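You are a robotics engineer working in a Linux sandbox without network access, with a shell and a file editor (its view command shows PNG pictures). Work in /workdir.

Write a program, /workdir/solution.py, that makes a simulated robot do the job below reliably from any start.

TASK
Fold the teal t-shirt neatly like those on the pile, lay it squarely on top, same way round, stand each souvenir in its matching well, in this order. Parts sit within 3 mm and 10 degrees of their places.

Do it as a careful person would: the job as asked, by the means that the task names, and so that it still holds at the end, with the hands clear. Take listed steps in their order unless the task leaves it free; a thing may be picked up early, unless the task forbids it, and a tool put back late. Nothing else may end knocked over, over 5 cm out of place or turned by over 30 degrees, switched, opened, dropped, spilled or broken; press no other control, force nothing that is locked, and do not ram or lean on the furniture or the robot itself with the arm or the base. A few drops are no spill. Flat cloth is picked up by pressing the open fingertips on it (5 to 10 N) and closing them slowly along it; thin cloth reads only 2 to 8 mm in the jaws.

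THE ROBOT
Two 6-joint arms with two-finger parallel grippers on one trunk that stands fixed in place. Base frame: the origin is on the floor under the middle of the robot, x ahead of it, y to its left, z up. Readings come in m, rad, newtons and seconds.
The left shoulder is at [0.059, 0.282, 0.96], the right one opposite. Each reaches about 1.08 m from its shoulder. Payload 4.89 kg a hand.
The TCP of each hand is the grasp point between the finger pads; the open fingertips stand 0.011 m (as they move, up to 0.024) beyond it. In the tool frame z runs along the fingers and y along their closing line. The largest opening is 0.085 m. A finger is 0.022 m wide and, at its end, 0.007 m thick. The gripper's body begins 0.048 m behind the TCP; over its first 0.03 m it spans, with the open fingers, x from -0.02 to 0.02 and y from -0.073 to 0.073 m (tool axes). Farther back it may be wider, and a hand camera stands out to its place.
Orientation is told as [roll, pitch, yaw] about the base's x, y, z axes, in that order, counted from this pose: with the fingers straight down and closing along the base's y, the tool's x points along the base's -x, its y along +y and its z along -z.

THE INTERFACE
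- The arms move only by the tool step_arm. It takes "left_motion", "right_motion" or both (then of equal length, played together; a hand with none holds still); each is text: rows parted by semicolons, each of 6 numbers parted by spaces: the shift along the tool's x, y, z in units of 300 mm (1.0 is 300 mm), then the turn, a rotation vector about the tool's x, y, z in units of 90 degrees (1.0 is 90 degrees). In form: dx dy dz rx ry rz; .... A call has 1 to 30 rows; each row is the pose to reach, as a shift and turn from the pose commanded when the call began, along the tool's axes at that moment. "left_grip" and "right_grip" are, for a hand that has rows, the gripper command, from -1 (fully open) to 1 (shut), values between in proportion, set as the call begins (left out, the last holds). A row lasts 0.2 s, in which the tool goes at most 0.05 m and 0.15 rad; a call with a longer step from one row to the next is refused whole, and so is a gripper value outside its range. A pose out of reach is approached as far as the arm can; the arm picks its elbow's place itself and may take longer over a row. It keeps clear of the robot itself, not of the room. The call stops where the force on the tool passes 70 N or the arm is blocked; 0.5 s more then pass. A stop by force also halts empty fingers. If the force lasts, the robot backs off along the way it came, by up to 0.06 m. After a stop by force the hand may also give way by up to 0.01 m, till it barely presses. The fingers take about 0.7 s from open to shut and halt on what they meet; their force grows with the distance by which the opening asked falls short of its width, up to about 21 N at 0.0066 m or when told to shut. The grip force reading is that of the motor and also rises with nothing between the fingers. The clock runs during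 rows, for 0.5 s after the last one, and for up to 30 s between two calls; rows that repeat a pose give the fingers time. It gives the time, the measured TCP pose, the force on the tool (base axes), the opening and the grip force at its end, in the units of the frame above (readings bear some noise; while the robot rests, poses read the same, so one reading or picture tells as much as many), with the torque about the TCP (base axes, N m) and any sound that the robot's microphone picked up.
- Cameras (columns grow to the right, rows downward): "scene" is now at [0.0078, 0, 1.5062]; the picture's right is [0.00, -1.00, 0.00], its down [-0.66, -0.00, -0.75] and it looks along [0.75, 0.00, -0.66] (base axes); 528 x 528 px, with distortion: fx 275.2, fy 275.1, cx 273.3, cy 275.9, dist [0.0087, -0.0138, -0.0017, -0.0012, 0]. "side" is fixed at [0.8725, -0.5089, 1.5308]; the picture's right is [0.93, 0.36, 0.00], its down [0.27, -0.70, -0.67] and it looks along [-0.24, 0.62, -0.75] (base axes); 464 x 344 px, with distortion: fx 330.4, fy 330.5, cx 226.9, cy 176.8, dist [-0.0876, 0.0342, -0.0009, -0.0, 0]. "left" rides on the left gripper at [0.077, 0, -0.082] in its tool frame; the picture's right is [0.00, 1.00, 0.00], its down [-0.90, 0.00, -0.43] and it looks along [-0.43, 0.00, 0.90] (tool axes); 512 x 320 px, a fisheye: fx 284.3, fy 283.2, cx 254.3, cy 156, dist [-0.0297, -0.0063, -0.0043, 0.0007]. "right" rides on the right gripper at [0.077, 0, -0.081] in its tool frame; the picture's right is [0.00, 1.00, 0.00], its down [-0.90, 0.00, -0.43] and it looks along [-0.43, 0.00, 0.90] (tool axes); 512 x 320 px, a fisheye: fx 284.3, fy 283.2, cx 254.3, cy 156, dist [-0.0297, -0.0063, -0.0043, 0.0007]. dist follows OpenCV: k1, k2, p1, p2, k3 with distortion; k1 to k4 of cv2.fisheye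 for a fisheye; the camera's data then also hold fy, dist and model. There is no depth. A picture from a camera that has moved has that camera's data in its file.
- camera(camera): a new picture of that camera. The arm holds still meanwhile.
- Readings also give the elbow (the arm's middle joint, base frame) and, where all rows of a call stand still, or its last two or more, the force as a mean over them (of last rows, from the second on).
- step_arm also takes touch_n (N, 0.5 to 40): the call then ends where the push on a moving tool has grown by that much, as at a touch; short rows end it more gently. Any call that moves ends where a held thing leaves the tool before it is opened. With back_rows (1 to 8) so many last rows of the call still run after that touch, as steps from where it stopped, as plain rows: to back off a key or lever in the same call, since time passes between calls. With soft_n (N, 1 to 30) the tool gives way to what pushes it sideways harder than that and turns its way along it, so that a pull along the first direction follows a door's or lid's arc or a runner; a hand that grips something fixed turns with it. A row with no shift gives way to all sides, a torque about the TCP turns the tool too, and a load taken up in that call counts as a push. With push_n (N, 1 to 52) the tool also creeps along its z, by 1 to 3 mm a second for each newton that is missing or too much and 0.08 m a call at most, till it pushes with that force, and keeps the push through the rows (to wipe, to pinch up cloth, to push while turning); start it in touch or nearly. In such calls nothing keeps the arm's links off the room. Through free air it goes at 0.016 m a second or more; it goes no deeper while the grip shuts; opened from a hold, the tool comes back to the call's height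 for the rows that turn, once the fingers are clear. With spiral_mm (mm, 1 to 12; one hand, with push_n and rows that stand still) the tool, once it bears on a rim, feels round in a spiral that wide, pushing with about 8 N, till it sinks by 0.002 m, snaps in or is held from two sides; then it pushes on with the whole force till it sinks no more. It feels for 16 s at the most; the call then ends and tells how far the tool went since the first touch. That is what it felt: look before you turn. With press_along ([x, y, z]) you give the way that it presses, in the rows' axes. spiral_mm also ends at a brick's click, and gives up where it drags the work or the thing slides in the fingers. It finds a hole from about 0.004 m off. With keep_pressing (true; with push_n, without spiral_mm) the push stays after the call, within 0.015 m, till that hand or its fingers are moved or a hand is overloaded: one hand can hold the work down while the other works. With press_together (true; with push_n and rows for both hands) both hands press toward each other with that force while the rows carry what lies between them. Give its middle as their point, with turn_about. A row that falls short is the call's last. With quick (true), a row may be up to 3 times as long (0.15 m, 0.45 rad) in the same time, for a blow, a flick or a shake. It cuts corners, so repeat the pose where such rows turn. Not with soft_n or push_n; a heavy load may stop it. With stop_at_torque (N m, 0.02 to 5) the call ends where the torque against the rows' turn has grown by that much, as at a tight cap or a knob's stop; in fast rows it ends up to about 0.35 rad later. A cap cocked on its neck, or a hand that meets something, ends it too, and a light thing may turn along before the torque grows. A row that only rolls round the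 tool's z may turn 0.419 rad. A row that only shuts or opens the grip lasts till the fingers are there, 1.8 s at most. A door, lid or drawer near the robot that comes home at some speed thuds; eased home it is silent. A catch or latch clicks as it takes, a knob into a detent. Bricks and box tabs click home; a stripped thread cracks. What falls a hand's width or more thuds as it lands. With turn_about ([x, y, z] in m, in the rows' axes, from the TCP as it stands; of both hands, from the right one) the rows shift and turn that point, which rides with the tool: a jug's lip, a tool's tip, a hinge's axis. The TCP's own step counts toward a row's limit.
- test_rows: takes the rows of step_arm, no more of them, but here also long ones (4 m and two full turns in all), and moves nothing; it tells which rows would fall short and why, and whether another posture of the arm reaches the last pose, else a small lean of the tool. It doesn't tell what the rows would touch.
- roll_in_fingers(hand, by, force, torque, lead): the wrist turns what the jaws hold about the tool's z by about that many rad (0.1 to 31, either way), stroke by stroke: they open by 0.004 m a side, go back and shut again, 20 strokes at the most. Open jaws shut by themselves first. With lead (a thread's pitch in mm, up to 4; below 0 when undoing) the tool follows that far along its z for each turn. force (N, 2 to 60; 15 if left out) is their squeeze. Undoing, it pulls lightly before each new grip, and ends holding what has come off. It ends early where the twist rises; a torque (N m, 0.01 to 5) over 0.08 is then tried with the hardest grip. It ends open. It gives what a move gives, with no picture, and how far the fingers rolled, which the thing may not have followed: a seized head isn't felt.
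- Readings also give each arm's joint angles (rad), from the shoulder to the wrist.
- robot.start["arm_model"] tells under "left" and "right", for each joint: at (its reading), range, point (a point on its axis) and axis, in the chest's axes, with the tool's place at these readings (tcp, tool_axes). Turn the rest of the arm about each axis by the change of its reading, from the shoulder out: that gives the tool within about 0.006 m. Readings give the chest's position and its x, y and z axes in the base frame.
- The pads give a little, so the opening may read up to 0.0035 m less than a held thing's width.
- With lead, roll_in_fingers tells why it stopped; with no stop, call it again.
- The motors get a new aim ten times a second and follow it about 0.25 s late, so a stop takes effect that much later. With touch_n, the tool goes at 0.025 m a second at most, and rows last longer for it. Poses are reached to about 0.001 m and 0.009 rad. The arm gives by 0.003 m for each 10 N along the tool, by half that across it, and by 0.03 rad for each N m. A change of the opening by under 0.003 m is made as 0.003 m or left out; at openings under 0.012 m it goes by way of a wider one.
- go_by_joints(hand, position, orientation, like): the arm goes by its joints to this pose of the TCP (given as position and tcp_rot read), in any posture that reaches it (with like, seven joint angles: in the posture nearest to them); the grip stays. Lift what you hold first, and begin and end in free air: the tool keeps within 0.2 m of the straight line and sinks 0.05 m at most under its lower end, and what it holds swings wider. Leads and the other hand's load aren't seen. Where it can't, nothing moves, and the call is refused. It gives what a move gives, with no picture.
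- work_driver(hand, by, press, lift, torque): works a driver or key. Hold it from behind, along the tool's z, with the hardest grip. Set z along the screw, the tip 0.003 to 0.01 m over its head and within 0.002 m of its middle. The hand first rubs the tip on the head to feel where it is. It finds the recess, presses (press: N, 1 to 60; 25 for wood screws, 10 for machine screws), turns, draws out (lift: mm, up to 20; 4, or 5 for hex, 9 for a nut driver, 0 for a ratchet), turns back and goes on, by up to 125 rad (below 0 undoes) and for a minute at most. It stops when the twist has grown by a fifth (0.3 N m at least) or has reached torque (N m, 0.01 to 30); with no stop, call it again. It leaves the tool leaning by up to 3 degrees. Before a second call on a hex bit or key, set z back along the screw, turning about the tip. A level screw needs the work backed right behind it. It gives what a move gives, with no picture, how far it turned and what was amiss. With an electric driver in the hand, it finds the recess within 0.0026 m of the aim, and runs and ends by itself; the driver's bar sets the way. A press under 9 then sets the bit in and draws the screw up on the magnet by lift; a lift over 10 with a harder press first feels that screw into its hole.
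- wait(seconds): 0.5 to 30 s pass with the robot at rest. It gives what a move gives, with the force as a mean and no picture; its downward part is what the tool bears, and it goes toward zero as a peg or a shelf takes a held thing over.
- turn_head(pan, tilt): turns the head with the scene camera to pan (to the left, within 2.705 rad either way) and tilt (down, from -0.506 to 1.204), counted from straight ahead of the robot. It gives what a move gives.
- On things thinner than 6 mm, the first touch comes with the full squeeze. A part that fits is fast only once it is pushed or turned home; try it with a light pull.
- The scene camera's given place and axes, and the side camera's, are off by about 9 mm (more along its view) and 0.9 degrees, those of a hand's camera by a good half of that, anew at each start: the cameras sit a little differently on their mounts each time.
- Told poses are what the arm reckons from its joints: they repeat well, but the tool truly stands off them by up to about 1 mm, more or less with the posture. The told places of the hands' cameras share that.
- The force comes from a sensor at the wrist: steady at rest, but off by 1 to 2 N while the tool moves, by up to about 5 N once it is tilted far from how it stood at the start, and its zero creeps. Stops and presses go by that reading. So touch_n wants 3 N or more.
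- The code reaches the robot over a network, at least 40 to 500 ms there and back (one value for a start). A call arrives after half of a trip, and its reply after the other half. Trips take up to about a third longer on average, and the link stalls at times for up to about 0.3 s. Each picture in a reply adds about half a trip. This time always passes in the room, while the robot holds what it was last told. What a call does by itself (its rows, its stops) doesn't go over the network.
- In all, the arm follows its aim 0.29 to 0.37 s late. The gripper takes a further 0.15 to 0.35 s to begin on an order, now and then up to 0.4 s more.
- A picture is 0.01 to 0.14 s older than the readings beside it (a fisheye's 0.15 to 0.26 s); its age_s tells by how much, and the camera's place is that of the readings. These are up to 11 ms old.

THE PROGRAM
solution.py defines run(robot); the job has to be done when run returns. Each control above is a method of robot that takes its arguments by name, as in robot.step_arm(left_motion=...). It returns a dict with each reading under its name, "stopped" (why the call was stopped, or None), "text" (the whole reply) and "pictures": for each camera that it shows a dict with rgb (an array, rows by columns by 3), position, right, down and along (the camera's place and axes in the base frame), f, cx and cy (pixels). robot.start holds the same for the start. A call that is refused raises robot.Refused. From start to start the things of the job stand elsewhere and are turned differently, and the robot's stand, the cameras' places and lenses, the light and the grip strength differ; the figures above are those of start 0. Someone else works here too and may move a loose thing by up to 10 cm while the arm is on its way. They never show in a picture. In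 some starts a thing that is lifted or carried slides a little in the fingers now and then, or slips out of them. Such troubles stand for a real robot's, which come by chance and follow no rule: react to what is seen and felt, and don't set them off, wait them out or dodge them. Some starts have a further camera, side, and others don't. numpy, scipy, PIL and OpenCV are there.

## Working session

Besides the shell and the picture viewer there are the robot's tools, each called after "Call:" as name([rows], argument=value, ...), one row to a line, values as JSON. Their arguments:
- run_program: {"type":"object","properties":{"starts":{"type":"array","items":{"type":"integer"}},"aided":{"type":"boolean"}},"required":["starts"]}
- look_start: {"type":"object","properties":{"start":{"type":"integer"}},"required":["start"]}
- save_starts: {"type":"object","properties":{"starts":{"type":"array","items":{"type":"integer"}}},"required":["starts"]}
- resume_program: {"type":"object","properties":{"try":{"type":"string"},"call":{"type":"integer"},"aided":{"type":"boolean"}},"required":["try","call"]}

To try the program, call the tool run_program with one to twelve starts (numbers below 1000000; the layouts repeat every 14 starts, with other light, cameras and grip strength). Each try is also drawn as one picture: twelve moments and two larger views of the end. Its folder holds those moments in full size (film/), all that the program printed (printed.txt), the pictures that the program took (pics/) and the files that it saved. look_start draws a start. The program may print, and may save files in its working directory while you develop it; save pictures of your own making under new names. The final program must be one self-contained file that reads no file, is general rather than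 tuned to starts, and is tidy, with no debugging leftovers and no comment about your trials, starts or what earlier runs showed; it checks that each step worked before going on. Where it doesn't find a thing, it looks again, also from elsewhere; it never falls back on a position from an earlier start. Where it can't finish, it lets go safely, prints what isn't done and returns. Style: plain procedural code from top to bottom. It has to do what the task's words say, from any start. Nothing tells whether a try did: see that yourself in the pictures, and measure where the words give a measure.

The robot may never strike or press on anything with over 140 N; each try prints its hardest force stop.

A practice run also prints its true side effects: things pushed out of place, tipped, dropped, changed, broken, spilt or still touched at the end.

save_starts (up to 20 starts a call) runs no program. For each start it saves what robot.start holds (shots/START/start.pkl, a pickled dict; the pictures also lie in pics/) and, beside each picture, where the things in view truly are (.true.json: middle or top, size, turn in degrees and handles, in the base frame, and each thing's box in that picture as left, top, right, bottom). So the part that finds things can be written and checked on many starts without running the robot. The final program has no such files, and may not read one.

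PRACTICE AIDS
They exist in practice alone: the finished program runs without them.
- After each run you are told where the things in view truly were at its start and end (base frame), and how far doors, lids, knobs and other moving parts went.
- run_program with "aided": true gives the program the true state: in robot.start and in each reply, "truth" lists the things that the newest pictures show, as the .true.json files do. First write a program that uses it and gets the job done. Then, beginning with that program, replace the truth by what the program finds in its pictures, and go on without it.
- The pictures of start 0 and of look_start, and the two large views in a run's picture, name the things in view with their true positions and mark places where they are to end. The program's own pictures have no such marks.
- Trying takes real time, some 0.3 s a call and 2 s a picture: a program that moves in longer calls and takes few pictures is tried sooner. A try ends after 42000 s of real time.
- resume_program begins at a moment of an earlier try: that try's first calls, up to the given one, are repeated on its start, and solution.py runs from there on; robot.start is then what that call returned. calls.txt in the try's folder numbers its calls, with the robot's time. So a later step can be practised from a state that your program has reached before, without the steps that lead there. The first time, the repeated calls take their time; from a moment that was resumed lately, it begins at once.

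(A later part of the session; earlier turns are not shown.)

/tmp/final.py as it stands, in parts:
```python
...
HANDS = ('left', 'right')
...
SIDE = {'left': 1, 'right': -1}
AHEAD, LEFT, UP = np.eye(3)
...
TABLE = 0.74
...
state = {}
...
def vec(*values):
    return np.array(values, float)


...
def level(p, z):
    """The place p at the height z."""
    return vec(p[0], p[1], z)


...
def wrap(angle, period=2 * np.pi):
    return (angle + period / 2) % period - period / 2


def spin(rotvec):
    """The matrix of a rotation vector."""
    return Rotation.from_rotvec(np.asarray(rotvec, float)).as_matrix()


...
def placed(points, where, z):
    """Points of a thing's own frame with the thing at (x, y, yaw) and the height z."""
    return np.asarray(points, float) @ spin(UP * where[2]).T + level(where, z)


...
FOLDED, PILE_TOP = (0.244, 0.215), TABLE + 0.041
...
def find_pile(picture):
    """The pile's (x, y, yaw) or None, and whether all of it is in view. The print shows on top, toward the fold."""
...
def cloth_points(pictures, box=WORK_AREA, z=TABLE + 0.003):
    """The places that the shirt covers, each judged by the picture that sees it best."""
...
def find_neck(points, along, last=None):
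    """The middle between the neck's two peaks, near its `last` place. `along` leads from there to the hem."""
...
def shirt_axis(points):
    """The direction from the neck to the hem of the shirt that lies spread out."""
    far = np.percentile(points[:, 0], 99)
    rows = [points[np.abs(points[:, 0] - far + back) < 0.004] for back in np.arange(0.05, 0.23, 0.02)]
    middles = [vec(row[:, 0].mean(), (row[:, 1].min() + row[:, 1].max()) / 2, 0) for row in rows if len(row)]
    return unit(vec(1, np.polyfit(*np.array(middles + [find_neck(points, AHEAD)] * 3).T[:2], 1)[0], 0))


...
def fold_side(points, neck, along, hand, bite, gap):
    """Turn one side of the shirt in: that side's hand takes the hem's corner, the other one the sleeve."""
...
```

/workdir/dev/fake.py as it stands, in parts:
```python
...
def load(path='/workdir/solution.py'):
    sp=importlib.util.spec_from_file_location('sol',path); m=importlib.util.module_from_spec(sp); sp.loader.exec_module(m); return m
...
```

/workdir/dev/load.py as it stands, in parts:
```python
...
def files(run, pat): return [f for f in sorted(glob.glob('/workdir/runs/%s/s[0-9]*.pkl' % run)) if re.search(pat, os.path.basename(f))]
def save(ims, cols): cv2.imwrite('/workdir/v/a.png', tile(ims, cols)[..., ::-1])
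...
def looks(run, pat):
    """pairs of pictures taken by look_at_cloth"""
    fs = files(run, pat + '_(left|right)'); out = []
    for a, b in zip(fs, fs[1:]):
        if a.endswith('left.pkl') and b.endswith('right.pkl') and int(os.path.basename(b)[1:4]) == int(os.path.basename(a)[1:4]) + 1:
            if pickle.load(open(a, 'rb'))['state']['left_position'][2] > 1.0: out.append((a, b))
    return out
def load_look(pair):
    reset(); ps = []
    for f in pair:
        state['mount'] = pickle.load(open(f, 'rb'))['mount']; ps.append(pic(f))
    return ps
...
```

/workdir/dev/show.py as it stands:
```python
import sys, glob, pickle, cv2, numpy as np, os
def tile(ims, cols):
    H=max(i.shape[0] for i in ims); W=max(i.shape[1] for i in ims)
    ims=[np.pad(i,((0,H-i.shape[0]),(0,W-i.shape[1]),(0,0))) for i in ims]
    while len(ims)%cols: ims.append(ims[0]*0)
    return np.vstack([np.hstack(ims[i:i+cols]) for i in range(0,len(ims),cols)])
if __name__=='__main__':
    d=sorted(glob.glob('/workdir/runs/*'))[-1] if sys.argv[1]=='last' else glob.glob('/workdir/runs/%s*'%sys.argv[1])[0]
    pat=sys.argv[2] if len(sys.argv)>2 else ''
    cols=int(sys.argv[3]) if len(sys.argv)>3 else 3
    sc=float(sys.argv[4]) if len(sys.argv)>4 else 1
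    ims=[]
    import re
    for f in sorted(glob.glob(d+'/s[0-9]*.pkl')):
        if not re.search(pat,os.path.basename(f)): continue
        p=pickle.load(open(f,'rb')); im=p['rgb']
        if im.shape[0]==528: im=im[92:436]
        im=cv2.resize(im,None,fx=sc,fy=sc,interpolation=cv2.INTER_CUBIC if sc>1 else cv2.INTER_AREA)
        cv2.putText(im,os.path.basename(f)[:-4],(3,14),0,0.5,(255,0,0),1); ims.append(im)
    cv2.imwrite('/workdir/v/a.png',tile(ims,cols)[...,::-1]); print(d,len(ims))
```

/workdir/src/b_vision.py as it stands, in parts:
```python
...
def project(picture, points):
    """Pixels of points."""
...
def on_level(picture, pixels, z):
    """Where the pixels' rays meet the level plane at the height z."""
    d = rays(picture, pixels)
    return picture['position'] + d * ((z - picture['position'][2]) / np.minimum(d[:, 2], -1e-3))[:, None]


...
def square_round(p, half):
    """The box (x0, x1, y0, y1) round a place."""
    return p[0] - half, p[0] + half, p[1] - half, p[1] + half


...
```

```bash
cd /workdir; cat dev/t32.py; echo ------; cat dev/t41.py; echo -----; cat dev/judge.py; echo ----; cat dev/convert.py; ls runs | tail -30; ls runs/025_start49 runs/025_start49/pics | head -80
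```

```text
exec(open('/workdir/dev/load.py').read())
ims=[]
for r in sys.argv[1].split(','):
  for d in sorted(glob.glob('/workdir/runs/'+r),key=lambda d:(d.split('_start')[0],int(d.split('start')[-1]))):
    run=os.path.basename(d); H=looks(run,'half'); L=looks(run,'sides')
    if not H: continue
    n=int(os.path.basename(H[0][0])[1:4]); L=[l for l in L if int(os.path.basename(l[0])[1:4])<n]
    ims.append(drawn(load_look(L[-1]),(0.53,1.12,-0.2,0.18),0.002,run[3:]+' strip %d'%len(L)))
    ims.append(drawn(load_look(H[0]),(0.53,1.12,-0.2,0.18),0.002,run[3:]))
save(ims,8)
------
exec(open('/workdir/dev/load.py').read())
ims=[]
for run in sys.argv[1].split(','):
    L=looks(run,'sides')
    for l in L[:4]: ims.append(drawn(load_look(l),(0.53,1.1,-0.3,0.26),0.0016,run[3:]))
    while len(ims)%4: ims.append(ims[-1]*0)
save(ims,4)
-----
"""judge.py RUNS: top views on the pile (pile's frame from the last picture before the lay) and extents"""
exec(open('/workdir/dev/load.py').read())
ims=[]
def log(*a):
    if a[0] in('square?','neat?'): print('  ',*[np.round(x,3) if not isinstance(x,str) else x for x in a],end='')
for r in sys.argv[1].split(','):
  for d in sorted(glob.glob('/workdir/runs/'+r),key=lambda d:(d.split('_start')[0],int(d.split('start')[-1]))):
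    run=os.path.basename(d); fs=files(run,'[0-9]_result_right'); print(run,end=' ')
    if not fs: print('no result'); continue
    pts=cloth_points(load_look(looks(run,'half')[-1]),z=TABLE+0.012); is_neat(pts)
    state.update(top=PILE_TOP,border=pts[:,1].min()-0.01); state.pop('home',None)
    w,_=find_pile(load_look(files(run,'fetch_right')[-1:])[0])
    p=load_look([fs[0]])[0]; step=0.001
    q=(cloth_points([p],square_round(w,0.22),PILE_TOP+0.015)-level(w,0))@spin(UP*w[2])
    print('  x %.3f %.3f y %.3f %.3f'%(q[:,0].min(),q[:,0].max(),q[:,1].min(),q[:,1].max()),end=''); print('',lies_squarely(p,w),w.round(2))
    a,b=np.mgrid[0.19:-0.19:-step,0.17:-0.17:-step]
    uv=project(p,placed(np.stack([a,b,0*a],-1),w,0.794)).astype(np.float32)
    im=np.clip(cv2.remap(p['rgb'],uv[...,0],uv[...,1],cv2.INTER_CUBIC)*1.25,0,255).astype(np.uint8)
    P=lambda x,y:(int((0.17-y)/step),int((0.19-x)/step))
    cv2.rectangle(im,P(0.122,0.1075),P(-0.122,-0.1075),(255,255,255),1); cv2.rectangle(im,P(0.137,0.1225),P(-0.137,-0.1225),(255,0,0),1)
    cv2.putText(im,run,(3,12),0,0.45,(255,0,0),1); ims.append(im)
save(ims,4)
----
"""convert.py RUNS: turn pics/ of a final-build try into the dev pkl files (tags guessed from the poses)"""
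exec(open('/workdir/dev/load.py').read())
REF={}
for h,n in (('left','s001'),('right','s002')):
    p=pickle.load(open(glob.glob('/workdir/runs/024_start30/%s*'%n)[0],'rb')); t,R=tool_of(p['state'],h)
    REF[h]=R.T@(p['position']-t), R.T@np.c_[p['right'],p['down'],p['along']]
for r in sys.argv[1].split(','):
  for d in sorted(glob.glob('/workdir/runs/'+r)):
    for f in glob.glob(d+'/s[0-9]*.pkl'): os.remove(f)
    L=[]
    for f in sorted(glob.glob(d+'/pics/*.json')):
        n,cam=os.path.basename(f)[:-5].split('_')[:2]
        if int(n)==0 or cam not in HANDS or f.endswith('true.json'): continue
        p={k:np.array(v) if isinstance(v,list) else v for k,v in json.load(open(f)).items()}; p['rgb']=cv2.imread(f[:-5]+'.png')[...,::-1].copy()
        R=Rotation.from_matrix(np.c_[p['right'],p['down'],p['along']]@REF[cam][1].T).as_matrix(); t=p['position']-R@REF[cam][0]
        p['state']={cam+'_position':list(t),cam+'_tcp_rot':list(Rotation.from_matrix(R@FINGERS_DOWN).as_euler('xyz')),cam+'_grip_width':0.0852}; p['truth']=[]
        L.append((int(n),cam,p,t,R))
    reset(); mount={cam:mount_error(prepared(cam,dict(p),(t,R)),0.0852)[0] for n,cam,p,t,R in L[:2]}
    tag='ready'; look=lambda e:abs(e[3][2]-1.07)<0.012 and abs(abs(bearing(e[4][:,0]))-np.pi/2)<0.05; seen=[]
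    for i,e in enumerate(L):
        n,cam,p,t,R=e
        if i>3:
            first=look(e) and cam=='left'
            if tag=='ready' and t[2]<0.95: tag='clear'
            if first and abs(t[1]-0.05)<0.01: tag='rope'; k=0
            elif first and abs(t[0]-0.72)<0.01: tag='half'
            elif first and tag in('rope','spread','hem'):
                k+=1; hem=k>2 and L[i-1][3][0]<0.8 and L[i-2][3][0]<0.8 and dist(L[i-1][3],L[i-2][3])<0.4
                tag='rope' if k==1 else 'sides' if hem else 'spread'
            elif tag=='spread' and not look(e): tag='hem'
            elif tag=='half' and not look(e): tag='fetch'
            elif tag=='fetch' and n-L[i-1][0]>=11: tag='result'
            elif tag=='result': tag='return'
            elif tag=='return' and (cam=='left' or t[2]<0.95): tag='seat-'
        seen.append(tag); p['mount']=mount if i>1 else {}
        pickle.dump(p,open('%s/s%03d_%s_%s.pkl'%(d,i+1,tag,cam),'wb'))
    print(os.path.basename(d),' '.join('%s%d'%(t,len(list(g))) for t,g in __import__('itertools').groupby(seen)))
023_start4
023_start5
023_start6
023_start7
023_start8
023_start9
024_start29
024_start30
024_start31
024_start32
024_start33
024_start35
024_start36
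024_start37
024_start38
024_start39
024_start40
024_start41
025_start42
025_start43
025_start44
025_start45
025_start46
025_start47
025_start48
025_start49
025_start50
025_start51
025_start52
025_start53
runs/025_start49:
calls.txt
film
film.png
pics
printed.txt
s001_ready_left.pkl
s002_ready_right.pkl
s003_ready_left.pkl
s004_ready_right.pkl
s005_ready_left.pkl
s006_clear_left.pkl
s007_clear_left.pkl
s008_clear_left.pkl
s009_clear_left.pkl
s010_clear_left.pkl
s011_clear_left.pkl
s012_clear_left.pkl
s013_clear_left.pkl
s014_clear_left.pkl
s015_clear_left.pkl
s016_clear_left.pkl
s017_clear_left.pkl
s018_rope_left.pkl
s019_rope_right.pkl
s020_rope_right.pkl
s021_rope_left.pkl
s022_rope_right.pkl
s023_rope_left.pkl
s024_rope_right.pkl
s025_spread_left.pkl
s026_spread_right.pkl
s027_hem_left.pkl
s028_hem_right.pkl
s029_sides_left.pkl
s030_sides_right.pkl
s031_sides_left.pkl
s032_sides_right.pkl
s033_sides_left.pkl
s034_sides_right.pkl
s035_half_left.pkl
s036_half_right.pkl
s037_fetch_right.pkl
s038_fetch_right.pkl
s039_fetch_right.pkl
s040_result_right.pkl
s041_return_right.pkl
s042_return_right.pkl
s043_seat-_left.pkl
s044_seat-_left.pkl
s045_seat-_left.pkl
s046_seat-_left.pkl
s047_seat-_left.pkl
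s048_seat-_left.pkl
s049_seat-_left.pkl
s050_seat-_left.pkl
s051_seat-_left.pkl
s052_seat-_left.pkl
s053_seat-_left.pkl
s054_seat-_left.pkl
s055_seat-_left.pkl
s056_seat-_left.pkl
s057_seat-_left.pkl
s058_seat-_left.pkl
s059_seat-_left.pkl
solution.py

runs/025_start49/pics:
000_left.json
000_left.png
000_right.json
000_right.png
000_scene.json
000_scene.png
000_side.json
000_side.png
002_left.json
002_left.png
003_right.json
003_right.png
```

```bash
cd /workdir; python3 dev/t32.py '025_*'; python3 -c "
import cv2; print(cv2.imread('v/a.png').shape)"
```

```text
(888, 1520, 3)
```

View /workdir/v/a.png

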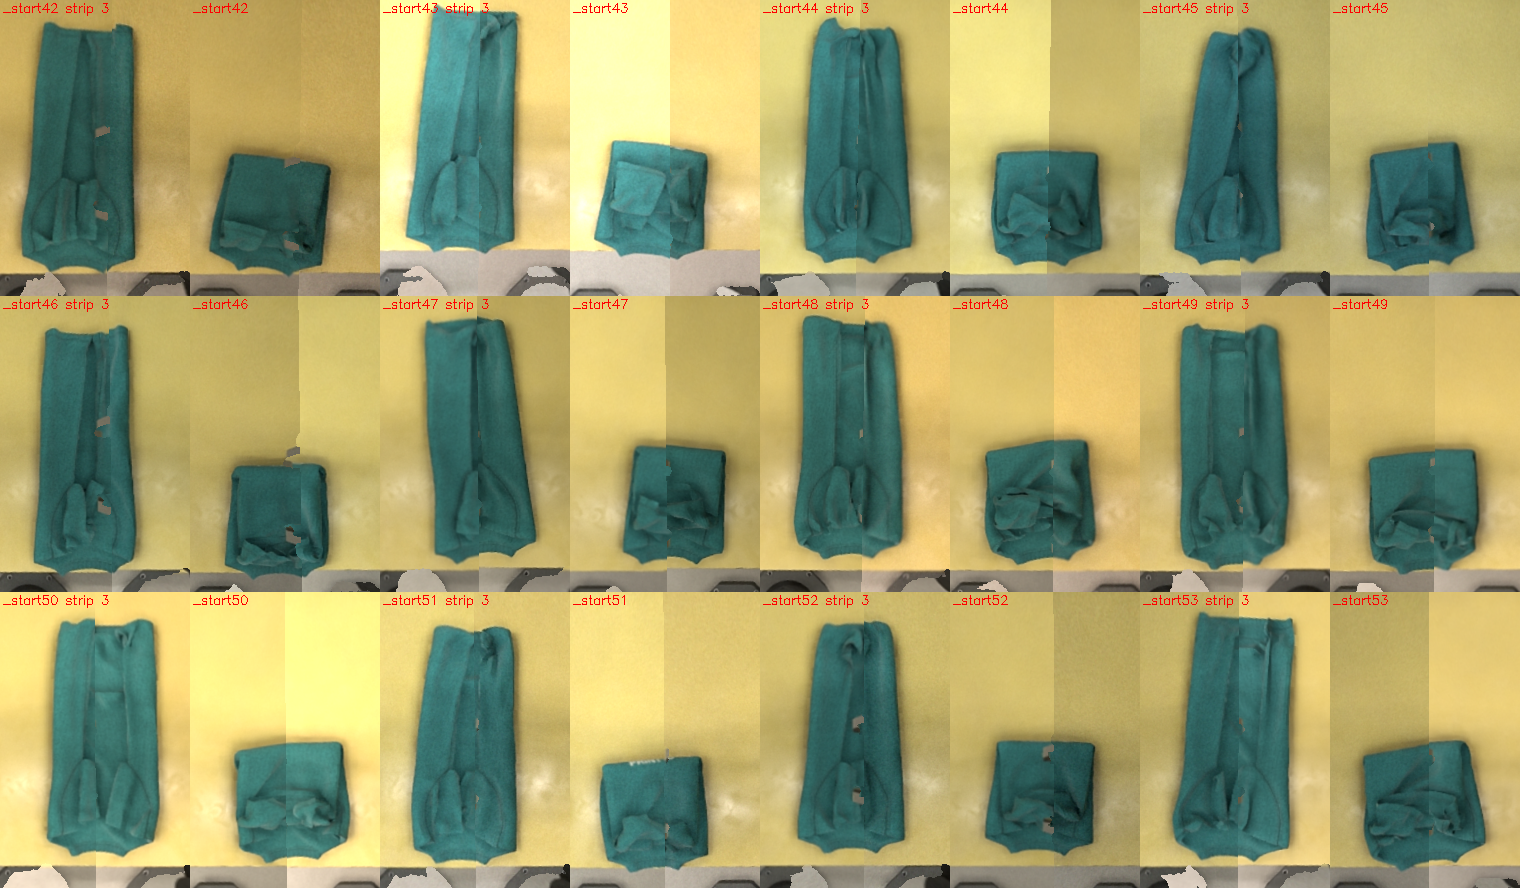

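```bash
cd /workdir; cat dev/load.py; cat > dev/t50.py <<'E'
exec(open('/workdir/dev/load.py').read())
def log(*a): pass
def turn_in(spots,ends,outwards,gap):
    REC.update(spots=spots,ends=ends,outwards=outwards); return True
REC={}
for r in sys.argv[1].split(','):
  for d in sorted(glob.glob('/workdir/runs/'+r),key=lambda d:(d.split('_start')[0],int(d.split('start')[-1]))):
    run=os.path.basename(d); H=looks(run,'half'); L=looks(run,'sides')
    if not H: continue
    n=int(os.path.basename(H[0][0])[1:4]); L=[l for l in L if int(os.path.basename(l[0])[1:4])<n]
    neck=None; print(run)
    for k,l in enumerate(L):
        pts=cloth_points(load_look(l),z=TABLE+(0.008 if k else 0.003))
        if k==0: along=shirt_axis(pts)
        neck=find_neck(pts,along,neck)
        up,aside=(pts-neck)@along,(pts-neck)@np.cross(UP,along)
        s='   neck %.3f %.3f ax %.2f len %.3f '%(neck[0],neck[1],along[1],up.max())+' '.join('%4d/%3d'%tuple(int(1000*f(aside[np.abs(up-u)<0.005],initial=0)) for f in (np.min,np.max)) for u in (0.04,0.07,0.1,0.14,0.18,0.24,0.3,0.37,0.43))
        if k<len(L)-1:
            hand=max(HANDS,key=lambda hand:(aside*SIDE[hand]).max()); fold_side(pts,neck,along,hand,0.003,0.03)
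            s+=' | '+hand[0]+' '+' '.join('(%d,%d>%d)'%(1000*(p-neck)@along,1000*(p-neck)@REC['outwards'],1000*(REC['ends'][h]-neck)@REC['outwards']) for h,p in REC['spots'].items())
        print(s)
E
python3 dev/t50.py '025_*'
```

```text
"""exec the src sections into one namespace for offline tests"""
import glob, pickle, os, sys, json, re, time
sys.path.insert(0, '/workdir/dev')
from show import tile
for f in sorted(glob.glob('/workdir/src/[a-y]_*.py')): exec(compile(open(f).read(), f, 'exec'))
exec(open('/workdir/dev/pinhole.py').read())
def log(*a): pass
def reset(): state.update(mount={}, table_colour={}, seated=[], due=[], heap=[])
def tool_of(st, h):
    r, p, y = st[h + '_tcp_rot']; return np.array(st[h + '_position']), down(y, -p, r)
def pic(f):
    p = pickle.load(open(f, 'rb')); cam = f[:-4].split('_')[-1]
    q = prepared(cam, dict(p), tool_of(p['state'], cam) if cam in HANDS else None); q['cam'] = cam; q['file'] = f
    q['T'] = {t['name'].split()[-1] if 'folded' not in t['name'] else 'pile': t for t in (p.get('truth') or [])[::-1]}
    return q
def files(run, pat): return [f for f in sorted(glob.glob('/workdir/runs/%s/s[0-9]*.pkl' % run)) if re.search(pat, os.path.basename(f))]
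def save(ims, cols): cv2.imwrite('/workdir/v/a.png', tile(ims, cols)[..., ::-1])
np.set_printoptions(precision=4, suppress=True, linewidth=170)
reset()
def fused(ps, box, step=0.002, z=TABLE + 0.003):
    """colour top view from the best picture per place; x up, y left"""
    best = out = None
    for p in ps:
        ch = [top_view(p, p['rgb'][..., c], box, step, z) for c in range(3)]; places = ch[0][1]
        im = np.stack([c[0] for c in ch], -1)
        w = top_view(p, ~own_fingers(p) * 1.0, box, step, z)[0] ** 4 / np.linalg.norm(places - p['position'], axis=-1)
        if best is None: best, out = w, im
        else: out = np.where((w > best)[..., None], im, out); best = np.maximum(best, w)
    return np.ascontiguousarray(np.clip(out[::-1, ::-1] * 1.15, 0, 255).astype(np.uint8))
def px(p, box, step=0.002): return int((box[3] - p[1]) / step), int((box[1] - p[0]) / step)
def looks(run, pat):
    """pairs of pictures taken by look_at_cloth"""
    fs = files(run, pat + '_(left|right)'); out = []
    for a, b in zip(fs, fs[1:]):
        if a.endswith('left.pkl') and b.endswith('right.pkl') and int(os.path.basename(b)[1:4]) == int(os.path.basename(a)[1:4]) + 1:
            if pickle.load(open(a, 'rb'))['state']['left_position'][2] > 1.0: out.append((a, b))
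    return out
def load_look(pair):
    reset(); ps = []
    for f in pair:
        state['mount'] = pickle.load(open(f, 'rb'))['mount']; ps.append(pic(f))
    return ps
def drawn(ps, box, step=0.002, label=''):
    im = fused(ps, box, step); T = ps[-1]['T'].get('t-shirt') or ps[0]['T'].get('t-shirt')
    if T and 'own_corners' in T:
        for i, c in enumerate(T['own_corners'] + [T['neck']]): cv2.putText(im, '0123n'[i], tuple(np.array(px(c, box, step)) + (-4, 4)), 0, 0.4, (255, 0, 255), 1)
    cv2.putText(im, label or ps[0]['file'].split('start')[-1][:-9], (3, 12), 0, 0.42, (255, 0, 0), 1)
    return im
025_start42
   neck 0.584 0.044 ax -0.16 len 0.487 -140/155 -200/210 -225/213 -217/200 -198/183 -174/172 -173/173 -172/172 -171/173 | r (98,216>25) (451,170>29)
   neck 0.591 0.043 ax -0.16 len 0.482 -106/148 -107/207 -104/210 -102/195  -99/180  -97/168  -97/168  -95/164  -93/164 | l (85,204>33) (443,161>38)
   neck 0.586 0.031 ax -0.16 len 0.487 -113/110 -110/115 -105/115  -97/112  -90/114  -81/120  -71/125  -60/130  -51/131
025_start43
   neck 0.615 0.044 ax -0.15 len 0.489 -135/160 -197/201 -241/196 -258/188 -236/174 -171/164 -170/166 -167/165 -166/173 | r (126,255>-2) (419,164>35)
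   neck 0.622 0.033 ax -0.15 len 0.478 -107/165 -105/199 -101/195  -97/188  -94/174  -88/168  -86/170  -83/171  -80/176 | l (73,189>47) (412,174>25)
   neck 0.622 0.019 ax -0.15 len 0.479 -102/112  -98/112  -93/111  -86/111  -79/114  -69/117  -62/120  -53/122  -46/123
025_start44
   neck 0.593 0.006 ax -0.07 len 0.467 -130/145 -191/195 -217/205 -204/196 -189/179 -171/163 -167/161 -166/163 -163/161 | r (93,208>30) (431,161>38)
   neck 0.600 0.001 ax -0.07 len 0.462 -118/146 -116/200 -112/206 -111/194 -106/177 -100/162  -94/162  -89/163  -82/157 | l (89,197>39) (419,157>42)
   neck 0.601 -0.003 ax -0.07 len 0.473 -116/ 95 -116/ 98 -112/102 -107/103 -102/103  -92/104  -82/106  -75/105  -67/101
025_start45
   neck 0.582 0.012 ax -0.08 len 0.468 -137/147 -194/204 -213/202 -205/193 -186/180 -171/168 -170/166 -167/162 -167/163 | r (89,206>32) (432,164>35)
   neck 0.592 0.005 ax -0.08 len 0.464 -102/158 -100/205  -97/203  -90/192  -91/181  -86/174  -81/173  -78/171  -68/170 | l (86,196>40) (417,167>32)
   neck 0.598 0.005 ax -0.08 len 0.461 -104/106 -101/109  -97/105  -90/102  -87/ 97  -81/ 95  -75/ 89  -69/ 85  -58/ 75
025_start46
   neck 0.566 0.028 ax -0.09 len 0.491 -136/146 -198/203 -245/203 -264/192 -235/178 -174/169 -173/168 -171/166 -168/167 | r (127,260>-5) (456,165>34)
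   neck 0.574 0.017 ax -0.09 len 0.488  -93/161  -95/205  -93/203  -89/191  -86/180  -81/174  -76/174  -77/173  -76/176 | l (82,196>40) (436,174>25)
   neck 0.571 0.005 ax -0.09 len 0.488  -92/106  -93/108  -89/107  -83/111  -78/112  -69/115  -58/117  -56/123  -49/122
025_start47
   neck 0.584 0.007 ax -0.06 len 0.468 -136/161 -196/205 -239/203 -263/191 -233/177 -173/171 -172/170 -168/170 -165/176 | r (129,257>-3) (433,162>37)
   neck 0.598 0.004 ax -0.06 len 0.466 -108/162 -106/200 -104/197 -100/187  -98/172  -94/166  -93/167  -91/167  -86/168 | l (85,191>45) (416,165>34)
   neck 0.600 -0.010 ax -0.06 len 0.473 -119/ 80 -116/ 82 -108/ 83 -100/ 88  -92/ 94  -80/106  -69/111  -55/117  -41/122
025_start48
   neck 0.595 0.005 ax -0.05 len 0.467 -128/143 -195/205 -210/204 -199/192 -183/176 -168/163 -161/161 -161/163 -158/160 | r (97,200>36) (428,155>44)
   neck 0.604 0.004 ax -0.05 len 0.461 -104/146 -105/201 -103/202 -107/187 -105/173 -102/160  -96/161  -95/163  -90/158 | l (85,195>41) (423,155>44)
   neck 0.602 0.003 ax -0.05 len 0.468 -104/107 -103/111 -101/108 -103/107  -99/103  -92/102  -83/105  -77/111  -68/114
025_start49
   neck 0.585 -0.007 ax -0.03 len 0.470 -115/146 -179/201 -206/199 -203/188 -188/174 -166/163 -160/161 -158/161 -149/161 | r (112,198>38) (431,146>53)
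   neck 0.588 -0.001 ax -0.03 len 0.470 -103/136 -101/187 -108/193 -113/179 -112/166 -110/153 -102/151 -102/149 -102/145 | l (93,186>50) (426,144>55)
   neck 0.583 -0.011 ax -0.03 len 0.474  -95/106  -95/108 -100/109 -103/110 -102/112  -96/111  -88/115  -82/119  -76/119
025_start50
   neck 0.586 -0.017 ax -0.02 len 0.464 -132/135 -192/189 -191/206 -189/192 -180/177 -171/164 -168/161 -163/162 -160/158 | l (95,198>38) (428,155>44)
   neck 0.592 -0.017 ax -0.02 len 0.461 -128/101 -190/101 -189/100 -184/ 99 -174/ 99 -163/100 -162/101 -157/105 -151/100 | r (81,182>54) (420,149>50)
   neck 0.598 -0.019 ax -0.02 len 0.463 -108/101 -114/102 -117/100 -116/ 97 -114/ 95 -111/ 95 -108/ 94 -106/ 95 -101/ 88
025_start51
   neck 0.579 0.031 ax -0.10 len 0.473 -149/140 -204/195 -233/198 -228/188 -211/176 -167/163 -162/162 -159/158 -153/156 | r (116,224>20) (437,150>49)
   neck 0.583 0.024 ax -0.10 len 0.468 -107/140 -107/196 -105/197 -100/189 -102/176  -96/163  -90/163  -90/159  -84/154 | l (87,189>47) (421,151>48)
   neck 0.582 0.014 ax -0.10 len 0.468 -104/102 -102/106  -99/110  -92/119  -94/114  -82/115  -72/111  -66/111  -60/104
025_start52
   neck 0.592 0.005 ax -0.04 len 0.462 -141/146 -202/202 -211/209 -204/196 -186/177 -172/168 -168/168 -163/166 -163/168 | r (87,202>34) (426,160>39)
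   neck 0.600 0.002 ax -0.04 len 0.453 -107/149 -106/202 -105/207 -103/192 -100/176  -96/166  -89/166  -89/165  -81/169 | l (89,200>36) (410,163>36)
   neck 0.604 -0.004 ax -0.04 len 0.454 -103/107 -101/108 -100/103  -97/102  -94/ 98  -87/ 92  -81/ 92  -77/ 89  -67/ 79
025_start53
   neck 0.581 0.011 ax -0.07 len 0.487 -147/144 -210/201 -208/217 -201/207 -184/202 -172/168 -170/168 -165/169 -164/168 | l (92,210>29) (449,165>34)
   neck 0.588 0.004 ax -0.07 len 0.481 -141/111 -203/115 -205/112 -199/107 -180/104 -164/105 -157/107 -152/106 -148/106 | r (86,199>37) (443,143>56)
   neck 0.590 0.002 ax -0.07 len 0.479 -119/111 -117/117 -113/111 -110/106 -107/103 -101/101  -99/101  -98/ 98 -100/ 96
```

```bash
cd /workdir; cat > dev/t51.py <<'E'
exec(open('/workdir/dev/load.py').read())
for d in sorted(glob.glob('/workdir/runs/024_*'))[:2]:
    run=os.path.basename(d); fs=files(run,'[0-9]_result_right')
    p=pickle.load(open(fs[0],'rb'))
    for t in p['truth']:
        if 'shirt' in t['name']: print(run,t)
E
python3 dev/t51.py; cat runs/025_start49/printed.txt; ls runs/025_start49/film; cat dev/onpile.py; cat src/e_pile.py
```

```text
024_start29 {'name': 'teal t-shirt', 'centre': [0.821, -0.247, 0.795], 'corners': [[0.913, -0.121, 0.806], [0.692, -0.188, 0.803], [0.747, -0.37, 0.794], [0.974, -0.3, 0.785]], 'top_z': 0.818, 'own_corners': [[0.929, -0.161, 0.797], [0.958, -0.26, 0.79], [0.874, -0.238, 0.792], [0.858, -0.216, 0.788]], 'lies_open': 0.28, 'neck': [0.929, -0.209, 0.8]}
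024_start29 {'name': 'folded teal t-shirt', 'centre': [0.834, -0.251, 0.771], 'size': [0.215, 0.244, 0.021], 'yaw': -73.0, 'tilt': 0, 'foot_top_z': [0.761, 0.781]}
024_start29 {'name': 'folded teal t-shirt', 'centre': [0.846, -0.245, 0.75], 'size': [0.215, 0.244, 0.021], 'yaw': -76.0, 'tilt': 0, 'foot_top_z': [0.738, 0.762]}
024_start30 {'name': 'teal t-shirt', 'centre': [0.701, -0.308, 0.797], 'corners': [[0.76, -0.176, 0.791], [0.565, -0.268, 0.795], [0.646, -0.44, 0.79], [0.837, -0.366, 0.814]], 'top_z': 0.823, 'own_corners': [[0.786, -0.209, 0.808], [0.833, -0.345, 0.783], [0.752, -0.282, 0.798], [0.749, -0.271, 0.793]], 'lies_open': 0.27, 'neck': [0.806, -0.259, 0.797]}
024_start30 {'name': 'folded teal t-shirt', 'centre': [0.716, -0.306, 0.771], 'size': [0.215, 0.244, 0.021], 'yaw': -64.0, 'tilt': 0, 'foot_top_z': [0.761, 0.781]}
024_start30 {'name': 'folded teal t-shirt', 'centre': [0.728, -0.306, 0.75], 'size': [0.215, 0.244, 0.021], 'yaw': -67.0, 'tilt': 0, 'foot_top_z': [0.738, 0.762]}
Not done: the shirt; the shirt does not lie squarely on the pile
00_0s.png
01_22s.png
02_47s.png
03_70s.png
04_95s.png
05_121s.png
06_155s.png
07_202s.png
08_253s.png
09_318s.png
10_399s.png
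11_483s.png
"""onpile.py RUNS [pattern]: final top views in the pile's frame with the pile's rectangle"""
exec(open('/workdir/dev/load.py').read())
ims=[]
for r in sys.argv[1].split(','):
  for d in sorted(glob.glob('/workdir/runs/'+r),key=lambda d:(d.split('_start')[0],int(d.split('start')[-1]))):
    run=os.path.basename(d); fs=files(run,(sys.argv[2] if len(sys.argv)>2 else 'result')+'_right')
    if not fs: continue
    L=[l for l in open(d+'/log.txt') if 'see pile' in l]
    before=[l for l in open(d+'/log.txt').read().split('== lay\n')[0].split('\n') if 'see pile' in l][-1]
    w=np.array(eval(re.search(r'pile (\[.*?\])',before).group(1))); m=re.search(r'err (\[.*?\]) (\S+)',before)
    if m: w=w-np.r_[np.array(eval(m.group(1)))/1000,np.radians(float(m.group(2)))]
    p=load_look([fs[0]])[0]; step=0.001
    a,b=np.mgrid[0.19:-0.19:-step,0.17:-0.17:-step]
    uv=project(p,placed(np.stack([a,b,0*a],-1),w,0.79)).astype(np.float32)
    im=np.clip(cv2.remap(p['rgb'],uv[...,0],uv[...,1],cv2.INTER_CUBIC)*1.25,0,255).astype(np.uint8)
    P=lambda x,y:(int((0.17-y)/step),int((0.19-x)/step))
    cv2.rectangle(im,P(0.122,0.1075),P(-0.122,-0.1075),(255,255,255),1); cv2.rectangle(im,P(0.137,0.1225),P(-0.137,-0.1225),(255,0,0),1)
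    T=p['T'].get('t-shirt'); out=[]
    if T:
        for i,c in enumerate(T['own_corners']+[T['neck']]):
            q=spin(-UP*w[2])@(np.array(c)-level(w,0)); out.append(q.round(3).tolist()); cv2.putText(im,'0123n'[i],tuple(np.array(P(*q[:2]))+(-4,4)),0,0.45,(255,0,255),1)
        print(run,'h0',out[0],'h1',out[1],'n',out[4],'top',T['top_z'])
    cv2.putText(im,run,(3,12),0,0.45,(255,0,0),1); ims.append(im)
save(ims,4)


# ---------------------------------------------------------------- the pile

# A folded shirt from its fold to its collar and across. The pile's yaw is the way that the collars point.
FOLDED, PILE_TOP = (0.244, 0.215), TABLE + 0.041
FOLDED_OUTLINE = ((0.108, 0), (0.108, 0.087), (0.083, 0.102), (0, 0.103), (-0.102, 0.092), (-0.112, 0))


def find_pile(picture):
    """The pile's (x, y, yaw) or None, and whether all of it is in view. The print shows on top, toward the fold."""
    cloth, top = teal(picture), state['top']
    if top == PILE_TOP:
        cloth[cloth] = on_level(picture, pixels_of(cloth), TABLE + 0.015)[:, 1] < state['border']
    shape = [(x, side * y, z) for x, y in FOLDED_OUTLINE for side in (-1, 1) for z in (0.02, top - TABLE - 0.01)]
    along, across = np.mgrid[-0.08:0.08:0.003, -0.07:0.07:0.003]
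    face = np.stack([along, across, 0 * along], -1)
    for patch in blobs(morph(cloth, cv2.MORPH_OPEN, 5), 2500)[:3]:
        misfit, where = fit_silhouette(picture, patch, shape, TABLE, np.arange(8) * np.pi / 4)
        printed = 1 - sample(cloth, project(picture, placed(face, where, top - 0.01)))
        log('pile fit', misfit, vec(*where), printed.mean(), at_border(patch))  #D
        if 'home' in state and misfit < (0.0055 if top == PILE_TOP else 0.02):
            yaw = state['pile'][2] + wrap(where[2] - state['pile'][2], np.pi / 2)
        elif misfit < 0.0055 and printed.mean() > 0.05:
            quarters = np.round(bearing([(printed * along).sum(), (printed * across).sum()]) / (np.pi / 2))
            yaw = wrap(where[2] + (quarters + 2) * np.pi / 2)
        else:
            continue
        return vec(*fit_silhouette(picture, patch, shape, TABLE, [yaw])[1]), not at_border(patch)
    return None, False


def view_of_pile(place):
    """A picture from the right hand, high above a place."""
    view = looking_at('right', level(place, state['top']), 0.4, aside=0.38)
    travel({'left': rest_pose('left'), 'right': view}, 0.95, {'right': WIDE}, settle=2)
    return photo('right')


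def look_at_pile():
    """Measure the pile from above its last known place, or else look for it along the table."""
    for place in (state.get('pile', (0.82, -0.6)), (0.75, -0.7), (0.8, -0.35), (0.9, -0.6)):
        for _ in range(3):
            where, whole = find_pile(view_of_pile(place))
            if where is None:
                break
            state['pile'] = where
            compare('pile')  #D
            if whole and dist(where, place) < 0.07:
                return where
            place = where
    raise Setback('cannot find the pile')


def plan_shove(goal, face):
    """A push on one side of the pile along an arc toward the goal: the pile's way, the tool's and the opening; or None.

    Two fingertips bear on the lowest shirt, off the middle by as much as the arc's slant and turn ask for.
    For more reach they come closer together and the tool leans over sideways.
    """
    here, half = state['pile'], FOLDED[face % 2] / 2 - 0.011
    turn, facing = wrap(goal[2] - here[2]), here[2] + face * np.pi / 2
    off = wrap(bearing(goal - here) - facing - turn / 2)
    slant = np.clip(off, -0.45, 0.45)
    length = max(dist(here, goal) * np.cos(off - slant) / np.sinc(turn / 2 / np.pi), 0.2 * abs(turn), 0.005)
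    aside = -half * np.tan(slant) - 0.0077 * turn / length
    legs = [(heading(facing + slant + turn * (k + 0.5) / 6) * length + UP * turn) / 6 for k in range(6)]
    way = np.cumsum([here] + legs, axis=0)
    stances = (WIDE, 0), (0.06, 0.07), (0.04, 0.13), (0.025, 0.22), (0.014, 0.35)
    for (gap, roll), side, lean, flip in product(stances, (1, -1), (0.35, 0.25, 0.15), (0, np.pi)):
        poses, offset = [], np.clip(aside, gap / 2 - 0.098, 0.098 - gap / 2)
        for k, back in [(0, 0.03)] + [(k, 0) for k in range(7)]:
            ahead = heading(facing + turn * k / 6)
            tip = (level(way[k], TABLE + 0.0025 + 0.011 * np.sin(lean) + roll * (gap / 2 + 0.007))
                   - ahead * (half + back + 0.011) + np.cross(UP, ahead) * offset)
            axes = spin(ahead * roll * side) @ down(bearing(ahead) + flip, lean * np.cos(flip))
            poses.append(tips_at(tip, axes, gap))
        if (all(reachable('right', *pose, 0.808) for pose in poses)
                and np.ptp([posture('right', *pose)[3] for pose in poses]) < 3):
            return way, poses, gap
    return None


def shove_pile(goals):
    """Push the pile toward the easiest of these (x, y, yaw) and measure it again."""
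    here, plans = state['pile'], []
    for (rank, goal), face in product(enumerate(goals), range(4)):
        plan = plan_shove(goal, face) if (goal - here) @ heading(goal[2] + face * np.pi / 2) > -0.01 else None
        if plan and dist(plan[0][-1], goal) < 0.75 * dist(here, goal) + 0.2 * abs(wrap(goal[2] - here[2])):
            plans.append((dist(plan[0][-1], goal) - 0.2 * plan[2] + 0.0005 * rank, len(plans), plan))
    if not plans:
        raise Setback('cannot reach the pile')
    make_way('right')
    way, poses, gap = min(plans)[2]
    steps = 6 if gap > 0.05 else sum(dist(here, place) < 0.09 for place in way[:-1])
    log('shove', here, 'end', way[-1], 'gap', gap, 'steps', steps)  #D
    p, axes = poses[0]
    travel({'right': tipped('right', p + axes[:, 2] * tip_depth(0) + UP * 0.09, axes)}, 0.87, {'right': gap})
    if move({'right': poses[0]}, 0.05, touch_n=10) and move({'right': poses[1:steps + 2]}, 0.1, 0.4):
        state['pile'] = way[steps]
    log('shoved', force('right'))  #D
    move({'right': (aim('right')[0] + unit(poses[steps][0] - poses[steps + 1][0]) * 0.02, aim('right')[1])})
    move({'right': tipped('right', tips('right') + UP * 0.09, aim('right')[1])})
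    look_at_pile()
    log('shove error', state['pile'] - way[steps], [(t['centre'], t['yaw']) for t in DEV['last'] if 'folded' in t['name']])  #D


def return_pile():
    """Push the pile back to where it was."""
    look_at_pile()
    for _ in range(7):
        if dist(state['pile'], state['home']) < 0.02 and abs(wrap(state['pile'][2] - state['home'][2])) < 0.17:
            return
        shove_pile([state['home']])
    raise Setback('the pile is not back in its place')
```

```bash
cd /workdir; cat > dev/t51.py <<'E'
exec(open('/workdir/dev/load.py').read())
for d in sorted(glob.glob('/workdir/runs/024_*')):
    run=os.path.basename(d); fs=files(run,'[0-9]_result_right')
    p=load_look([fs[0]])[0]
    T=pickle.load(open(fs[0],'rb'))['truth']
    sh=[t for t in T if t['name']=='teal t-shirt'][0]; pl=[t for t in T if 'folded' in t['name']]
    top=max(pl,key=lambda t:t['centre'][2]); low=min(pl,key=lambda t:t['centre'][2])
    w=vec(top['centre'][0],top['centre'][1],np.radians(top['yaw']+90))
    C=(np.array(sh['corners'])-level(w,0))@spin(UP*w[2])
    pts=cloth_points(load_look(looks(run,'half')[-1]),z=TABLE+0.012)
    state.update(top=PILE_TOP,border=pts[:,1].min()-0.01); state.pop('home',None)
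    w2,_=find_pile(load_look(files(run,'fetch_right')[-1:])[0])
    p=load_look([fs[0]])[0]
    q=(cloth_points([p],square_round(w,0.22),PILE_TOP+0.015)-level(w,0))@spin(UP*w[2])
    f=lambda v:'%4d'%round(1000*v)
    print(run[-2:],'true corners',' '.join(f(c[0])+','+f(c[1]) for c in C),'| seen x',f(q[:,0].min()),f(q[:,0].max()),'y',f(q[:,1].min()),f(q[:,1].max()),'| pile est-true',[f(v) for v in (spin(-UP*w[2])@level(w2-w,0))[:2]],'%.1f'%np.degrees(wrap(w2[2]-w[2])),'low',[f(v) for v in (spin(-UP*w[2])@level(np.array(low['centre'])-w,0))[:2]],low['yaw']-top['yaw'],'ctr',[f(v) for v in (spin(-UP*w[2])@level(np.array(sh['centre'])-w,0))[:2]])
E
python3 dev/t51.py
```

```text
29 true corners  114, 101 -117, 102 -118, -88  120, -88 | seen x -121  115 y -104  113 | pile est-true ['  -2', '  -3'] -0.7 low ['  13', '   2'] -3.0 ctr [' -11', '   8']
30 true corners   97,  98 -119, 100 -122, -90   82,-107 | seen x -127  117 y -112  117 | pile est-true ['  -2', '  -3'] -0.7 low ['  11', '  -5'] -3.0 ctr [' -14', '   5']
31 true corners  122, 105 -125, 100 -119, -96  107, -91 | seen x -130  113 y -110  114 | pile est-true ['  -5', '  -3'] -0.7 low ['  16', '   0'] -4.0 ctr [' -16', '   4']
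32 true corners   93, 100 -119, 102 -126, -93   75,-119 | seen x -130  106 y -114  106 | pile est-true ['  -4', '  -3'] -1.4 low ['  15', '  -3'] -4.0 ctr [' -16', '   1']
33 true corners   80, 115 -120, 100 -116, -95  101, -94 | seen x -126  113 y -103  112 | pile est-true ['   0', '  -1'] -0.6 low ['  14', '  -1'] -3.0 ctr [' -16', '   3']
35 true corners   92, 105 -121,  88 -123, -79   95, -91 | seen x -130  105 y -104  103 | pile est-true ['  -5', '  -5'] -1.1 low ['  12', '  -7'] -5.0 ctr [' -13', '   6']
36 true corners  109, 111 -120, 101 -123, -86   76,-105 | seen x -126  122 y -107  106 | pile est-true ['  -1', '  -1'] -0.4 low ['  15', '   3'] -3.0 ctr [' -13', '   8']
37 true corners  101, 109 -117,  96 -122, -85   83,-110 | seen x -127  116 y -106  113 | pile est-true ['  -2', '   1'] 0.2 low ['  10', '  -5'] -3.0 ctr [' -14', '   5']
38 true corners   95, 125 -117,  96 -118, -93   89,-111 | seen x -128  114 y -115  116 | pile est-true ['  -3', '  -4'] -1.3 low ['  16', '  -3'] -4.0 ctr [' -13', '   4']
39 true corners   98, 113 -120,  99 -124, -81   75,-114 | seen x -133  108 y -108  110 | pile est-true ['  -6', '  -1'] -0.2 low ['  13', '   2'] -3.0 ctr [' -15', '   7']
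40 true corners  116,  94 -121, 104 -125, -93  117, -95 | seen x -130  110 y -115  115 | pile est-true ['  -5', '  -2'] -1.3 low ['  16', '  -3'] -4.0 ctr [' -18', '   5']
41 true corners   99,  97 -118, 101 -125, -86  101,-100 | seen x -129  109 y -118  110 | pile est-true ['  -4', '  -2'] -0.8 low ['   6', ' -11'] -3.0 ctr [' -13', '   2']
```

```bash
cd /workdir; python3 dev/judge.py 025_start42,025_start43,025_start48,025_start49,025_start50,025_start51,025_start53,025_start45
```

```text
025_start42    neat? 0.205 0.222 0.228 0.893  x -0.124 0.116 y -0.118 0.119   square? [0.002 0.012] -0.054 -0.001 744 True [ 0.82 -0.28  0.59]
025_start43    neat? 0.194 0.223 0.22 0.872  x -0.118 0.121 y -0.122 0.108   square? [-0.001  0.015] -0.052 0.003 761 True [ 0.83 -0.24  0.18]
025_start48    neat? 0.205 0.232 0.225 0.879  x -0.125 0.118 y -0.097 0.124   square? [0.003 0.016] -0.043 0.005 784 False [ 0.81 -0.29  0.55]
025_start49    neat? 0.213 0.236 0.228 0.88  x -0.123 0.122 y -0.115 0.128   square? [0.001 0.021] -0.042 0.003 772 False [ 0.69 -0.26  0.07]
025_start50    neat? 0.216 0.225 0.23 0.897  x -0.121 0.120 y -0.114 0.124   square? [-0.001  0.017] -0.044 0.004 770 False [ 0.71 -0.29  0.07]
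025_start51    neat? 0.205 0.219 0.218 0.892  x -0.119 0.118 y -0.111 0.121   square? [-0.003  0.014] -0.056 0.007 755 True [ 0.71 -0.27  0.59]
025_start53    neat? 0.214 0.236 0.241 0.884  x -0.133 0.119 y -0.115 0.131   square? [0.011 0.023] -0.042 0.006 772 False [ 0.71 -0.28  0.28]
025_start45    neat? 0.182 0.234 0.217 0.873  x -0.123 0.120 y -0.104 0.111   square? [0.001 0.003] -0.035 0.002 823 True [ 0.71 -0.29  0.3 ]
```

View /workdir/v/a.png

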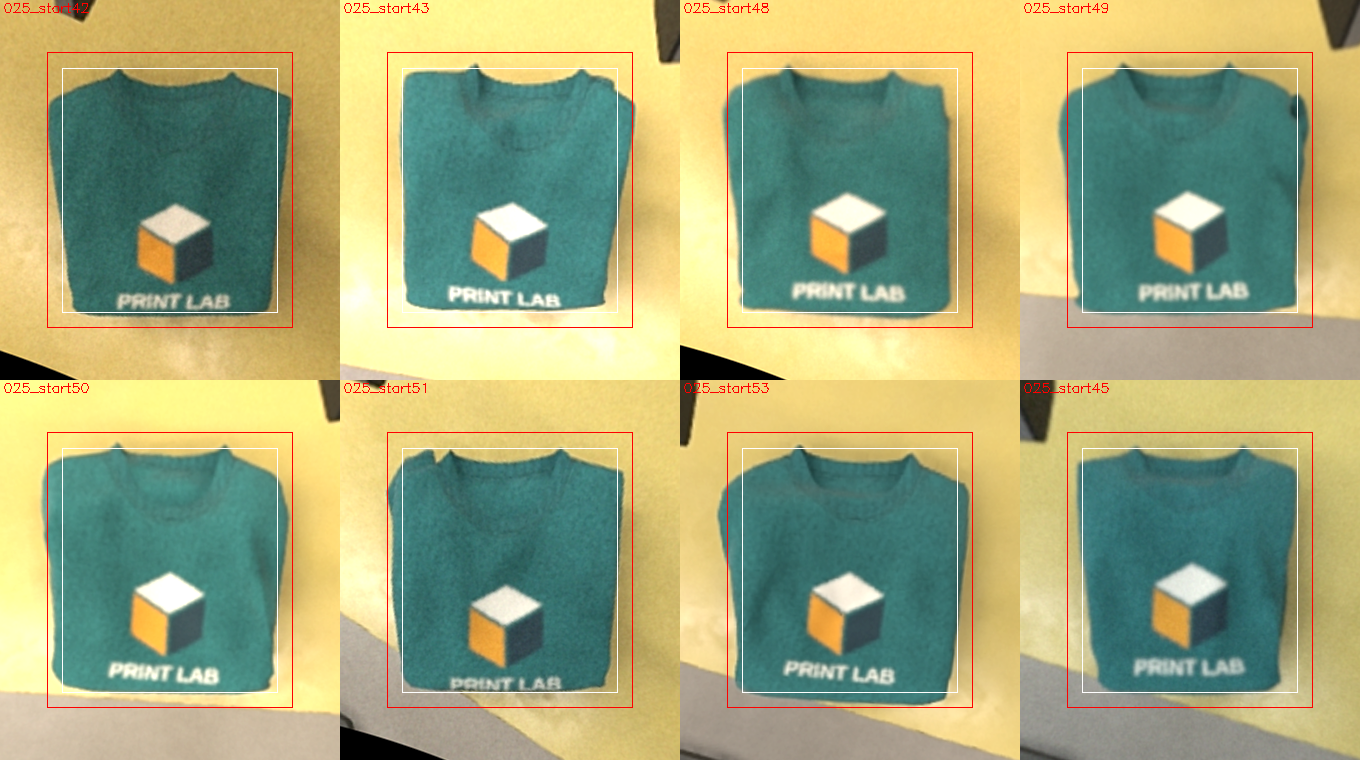

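```bash
cd /workdir; cat > dev/t52.py <<'E'
exec(open('/workdir/dev/load.py').read())
ims=[]
for d in sorted(glob.glob('/workdir/runs/024_*')):
    run=os.path.basename(d); fs=files(run,'[0-9]_result_right')
    p=load_look([fs[0]])[0]
    T=pickle.load(open(fs[0],'rb'))['truth']
    sh=[t for t in T if t['name']=='teal t-shirt'][0]; pl=[t for t in T if 'folded' in t['name']]
    top=max(pl,key=lambda t:t['centre'][2])
    w=vec(top['centre'][0],top['centre'][1],np.radians(top['yaw']+90)); step=0.001
    a,b=np.mgrid[0.16:-0.16:-step,0.16:-0.16:-step]
    uv=project(p,placed(np.stack([a,b,0*a],-1),w,0.796)).astype(np.float32)
    im=np.clip(cv2.remap(p['rgb'],uv[...,0],uv[...,1],cv2.INTER_CUBIC)*1.25,0,255).astype(np.uint8)
    P=lambda x,y:(int((0.16-y)/step),int((0.16-x)/step))
    cv2.rectangle(im,P(0.122,0.1075),P(-0.122,-0.1075),(255,255,255),1)
    for c in sh['corners']:
        q=spin(-UP*w[2])@(np.array(c)-level(w,0)); cv2.circle(im,P(*q[:2]),3,(255,0,0),-1)
        s=on_level(p,project(p,np.array([c])),0.796)[0]; q2=spin(-UP*w[2])@(s-level(w,0)); cv2.circle(im,P(*q2[:2]),3,(0,0,255),1)
        cv2.putText(im,'%d'%(1000*c[2]-781),tuple(np.array(P(*q[:2]))+(-20 if q[1]<0 else 6,14)),0,0.4,(255,0,255),1)
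    cv2.putText(im,run+' cam '+str((1000*spin(-UP*w[2])@(p['position']-level(w,0.796))).astype(int)),(3,12),0,0.4,(255,0,0),1); ims.append(im)
save(ims,4)
E
python3 dev/t52.py
```

```text
(no output)
```

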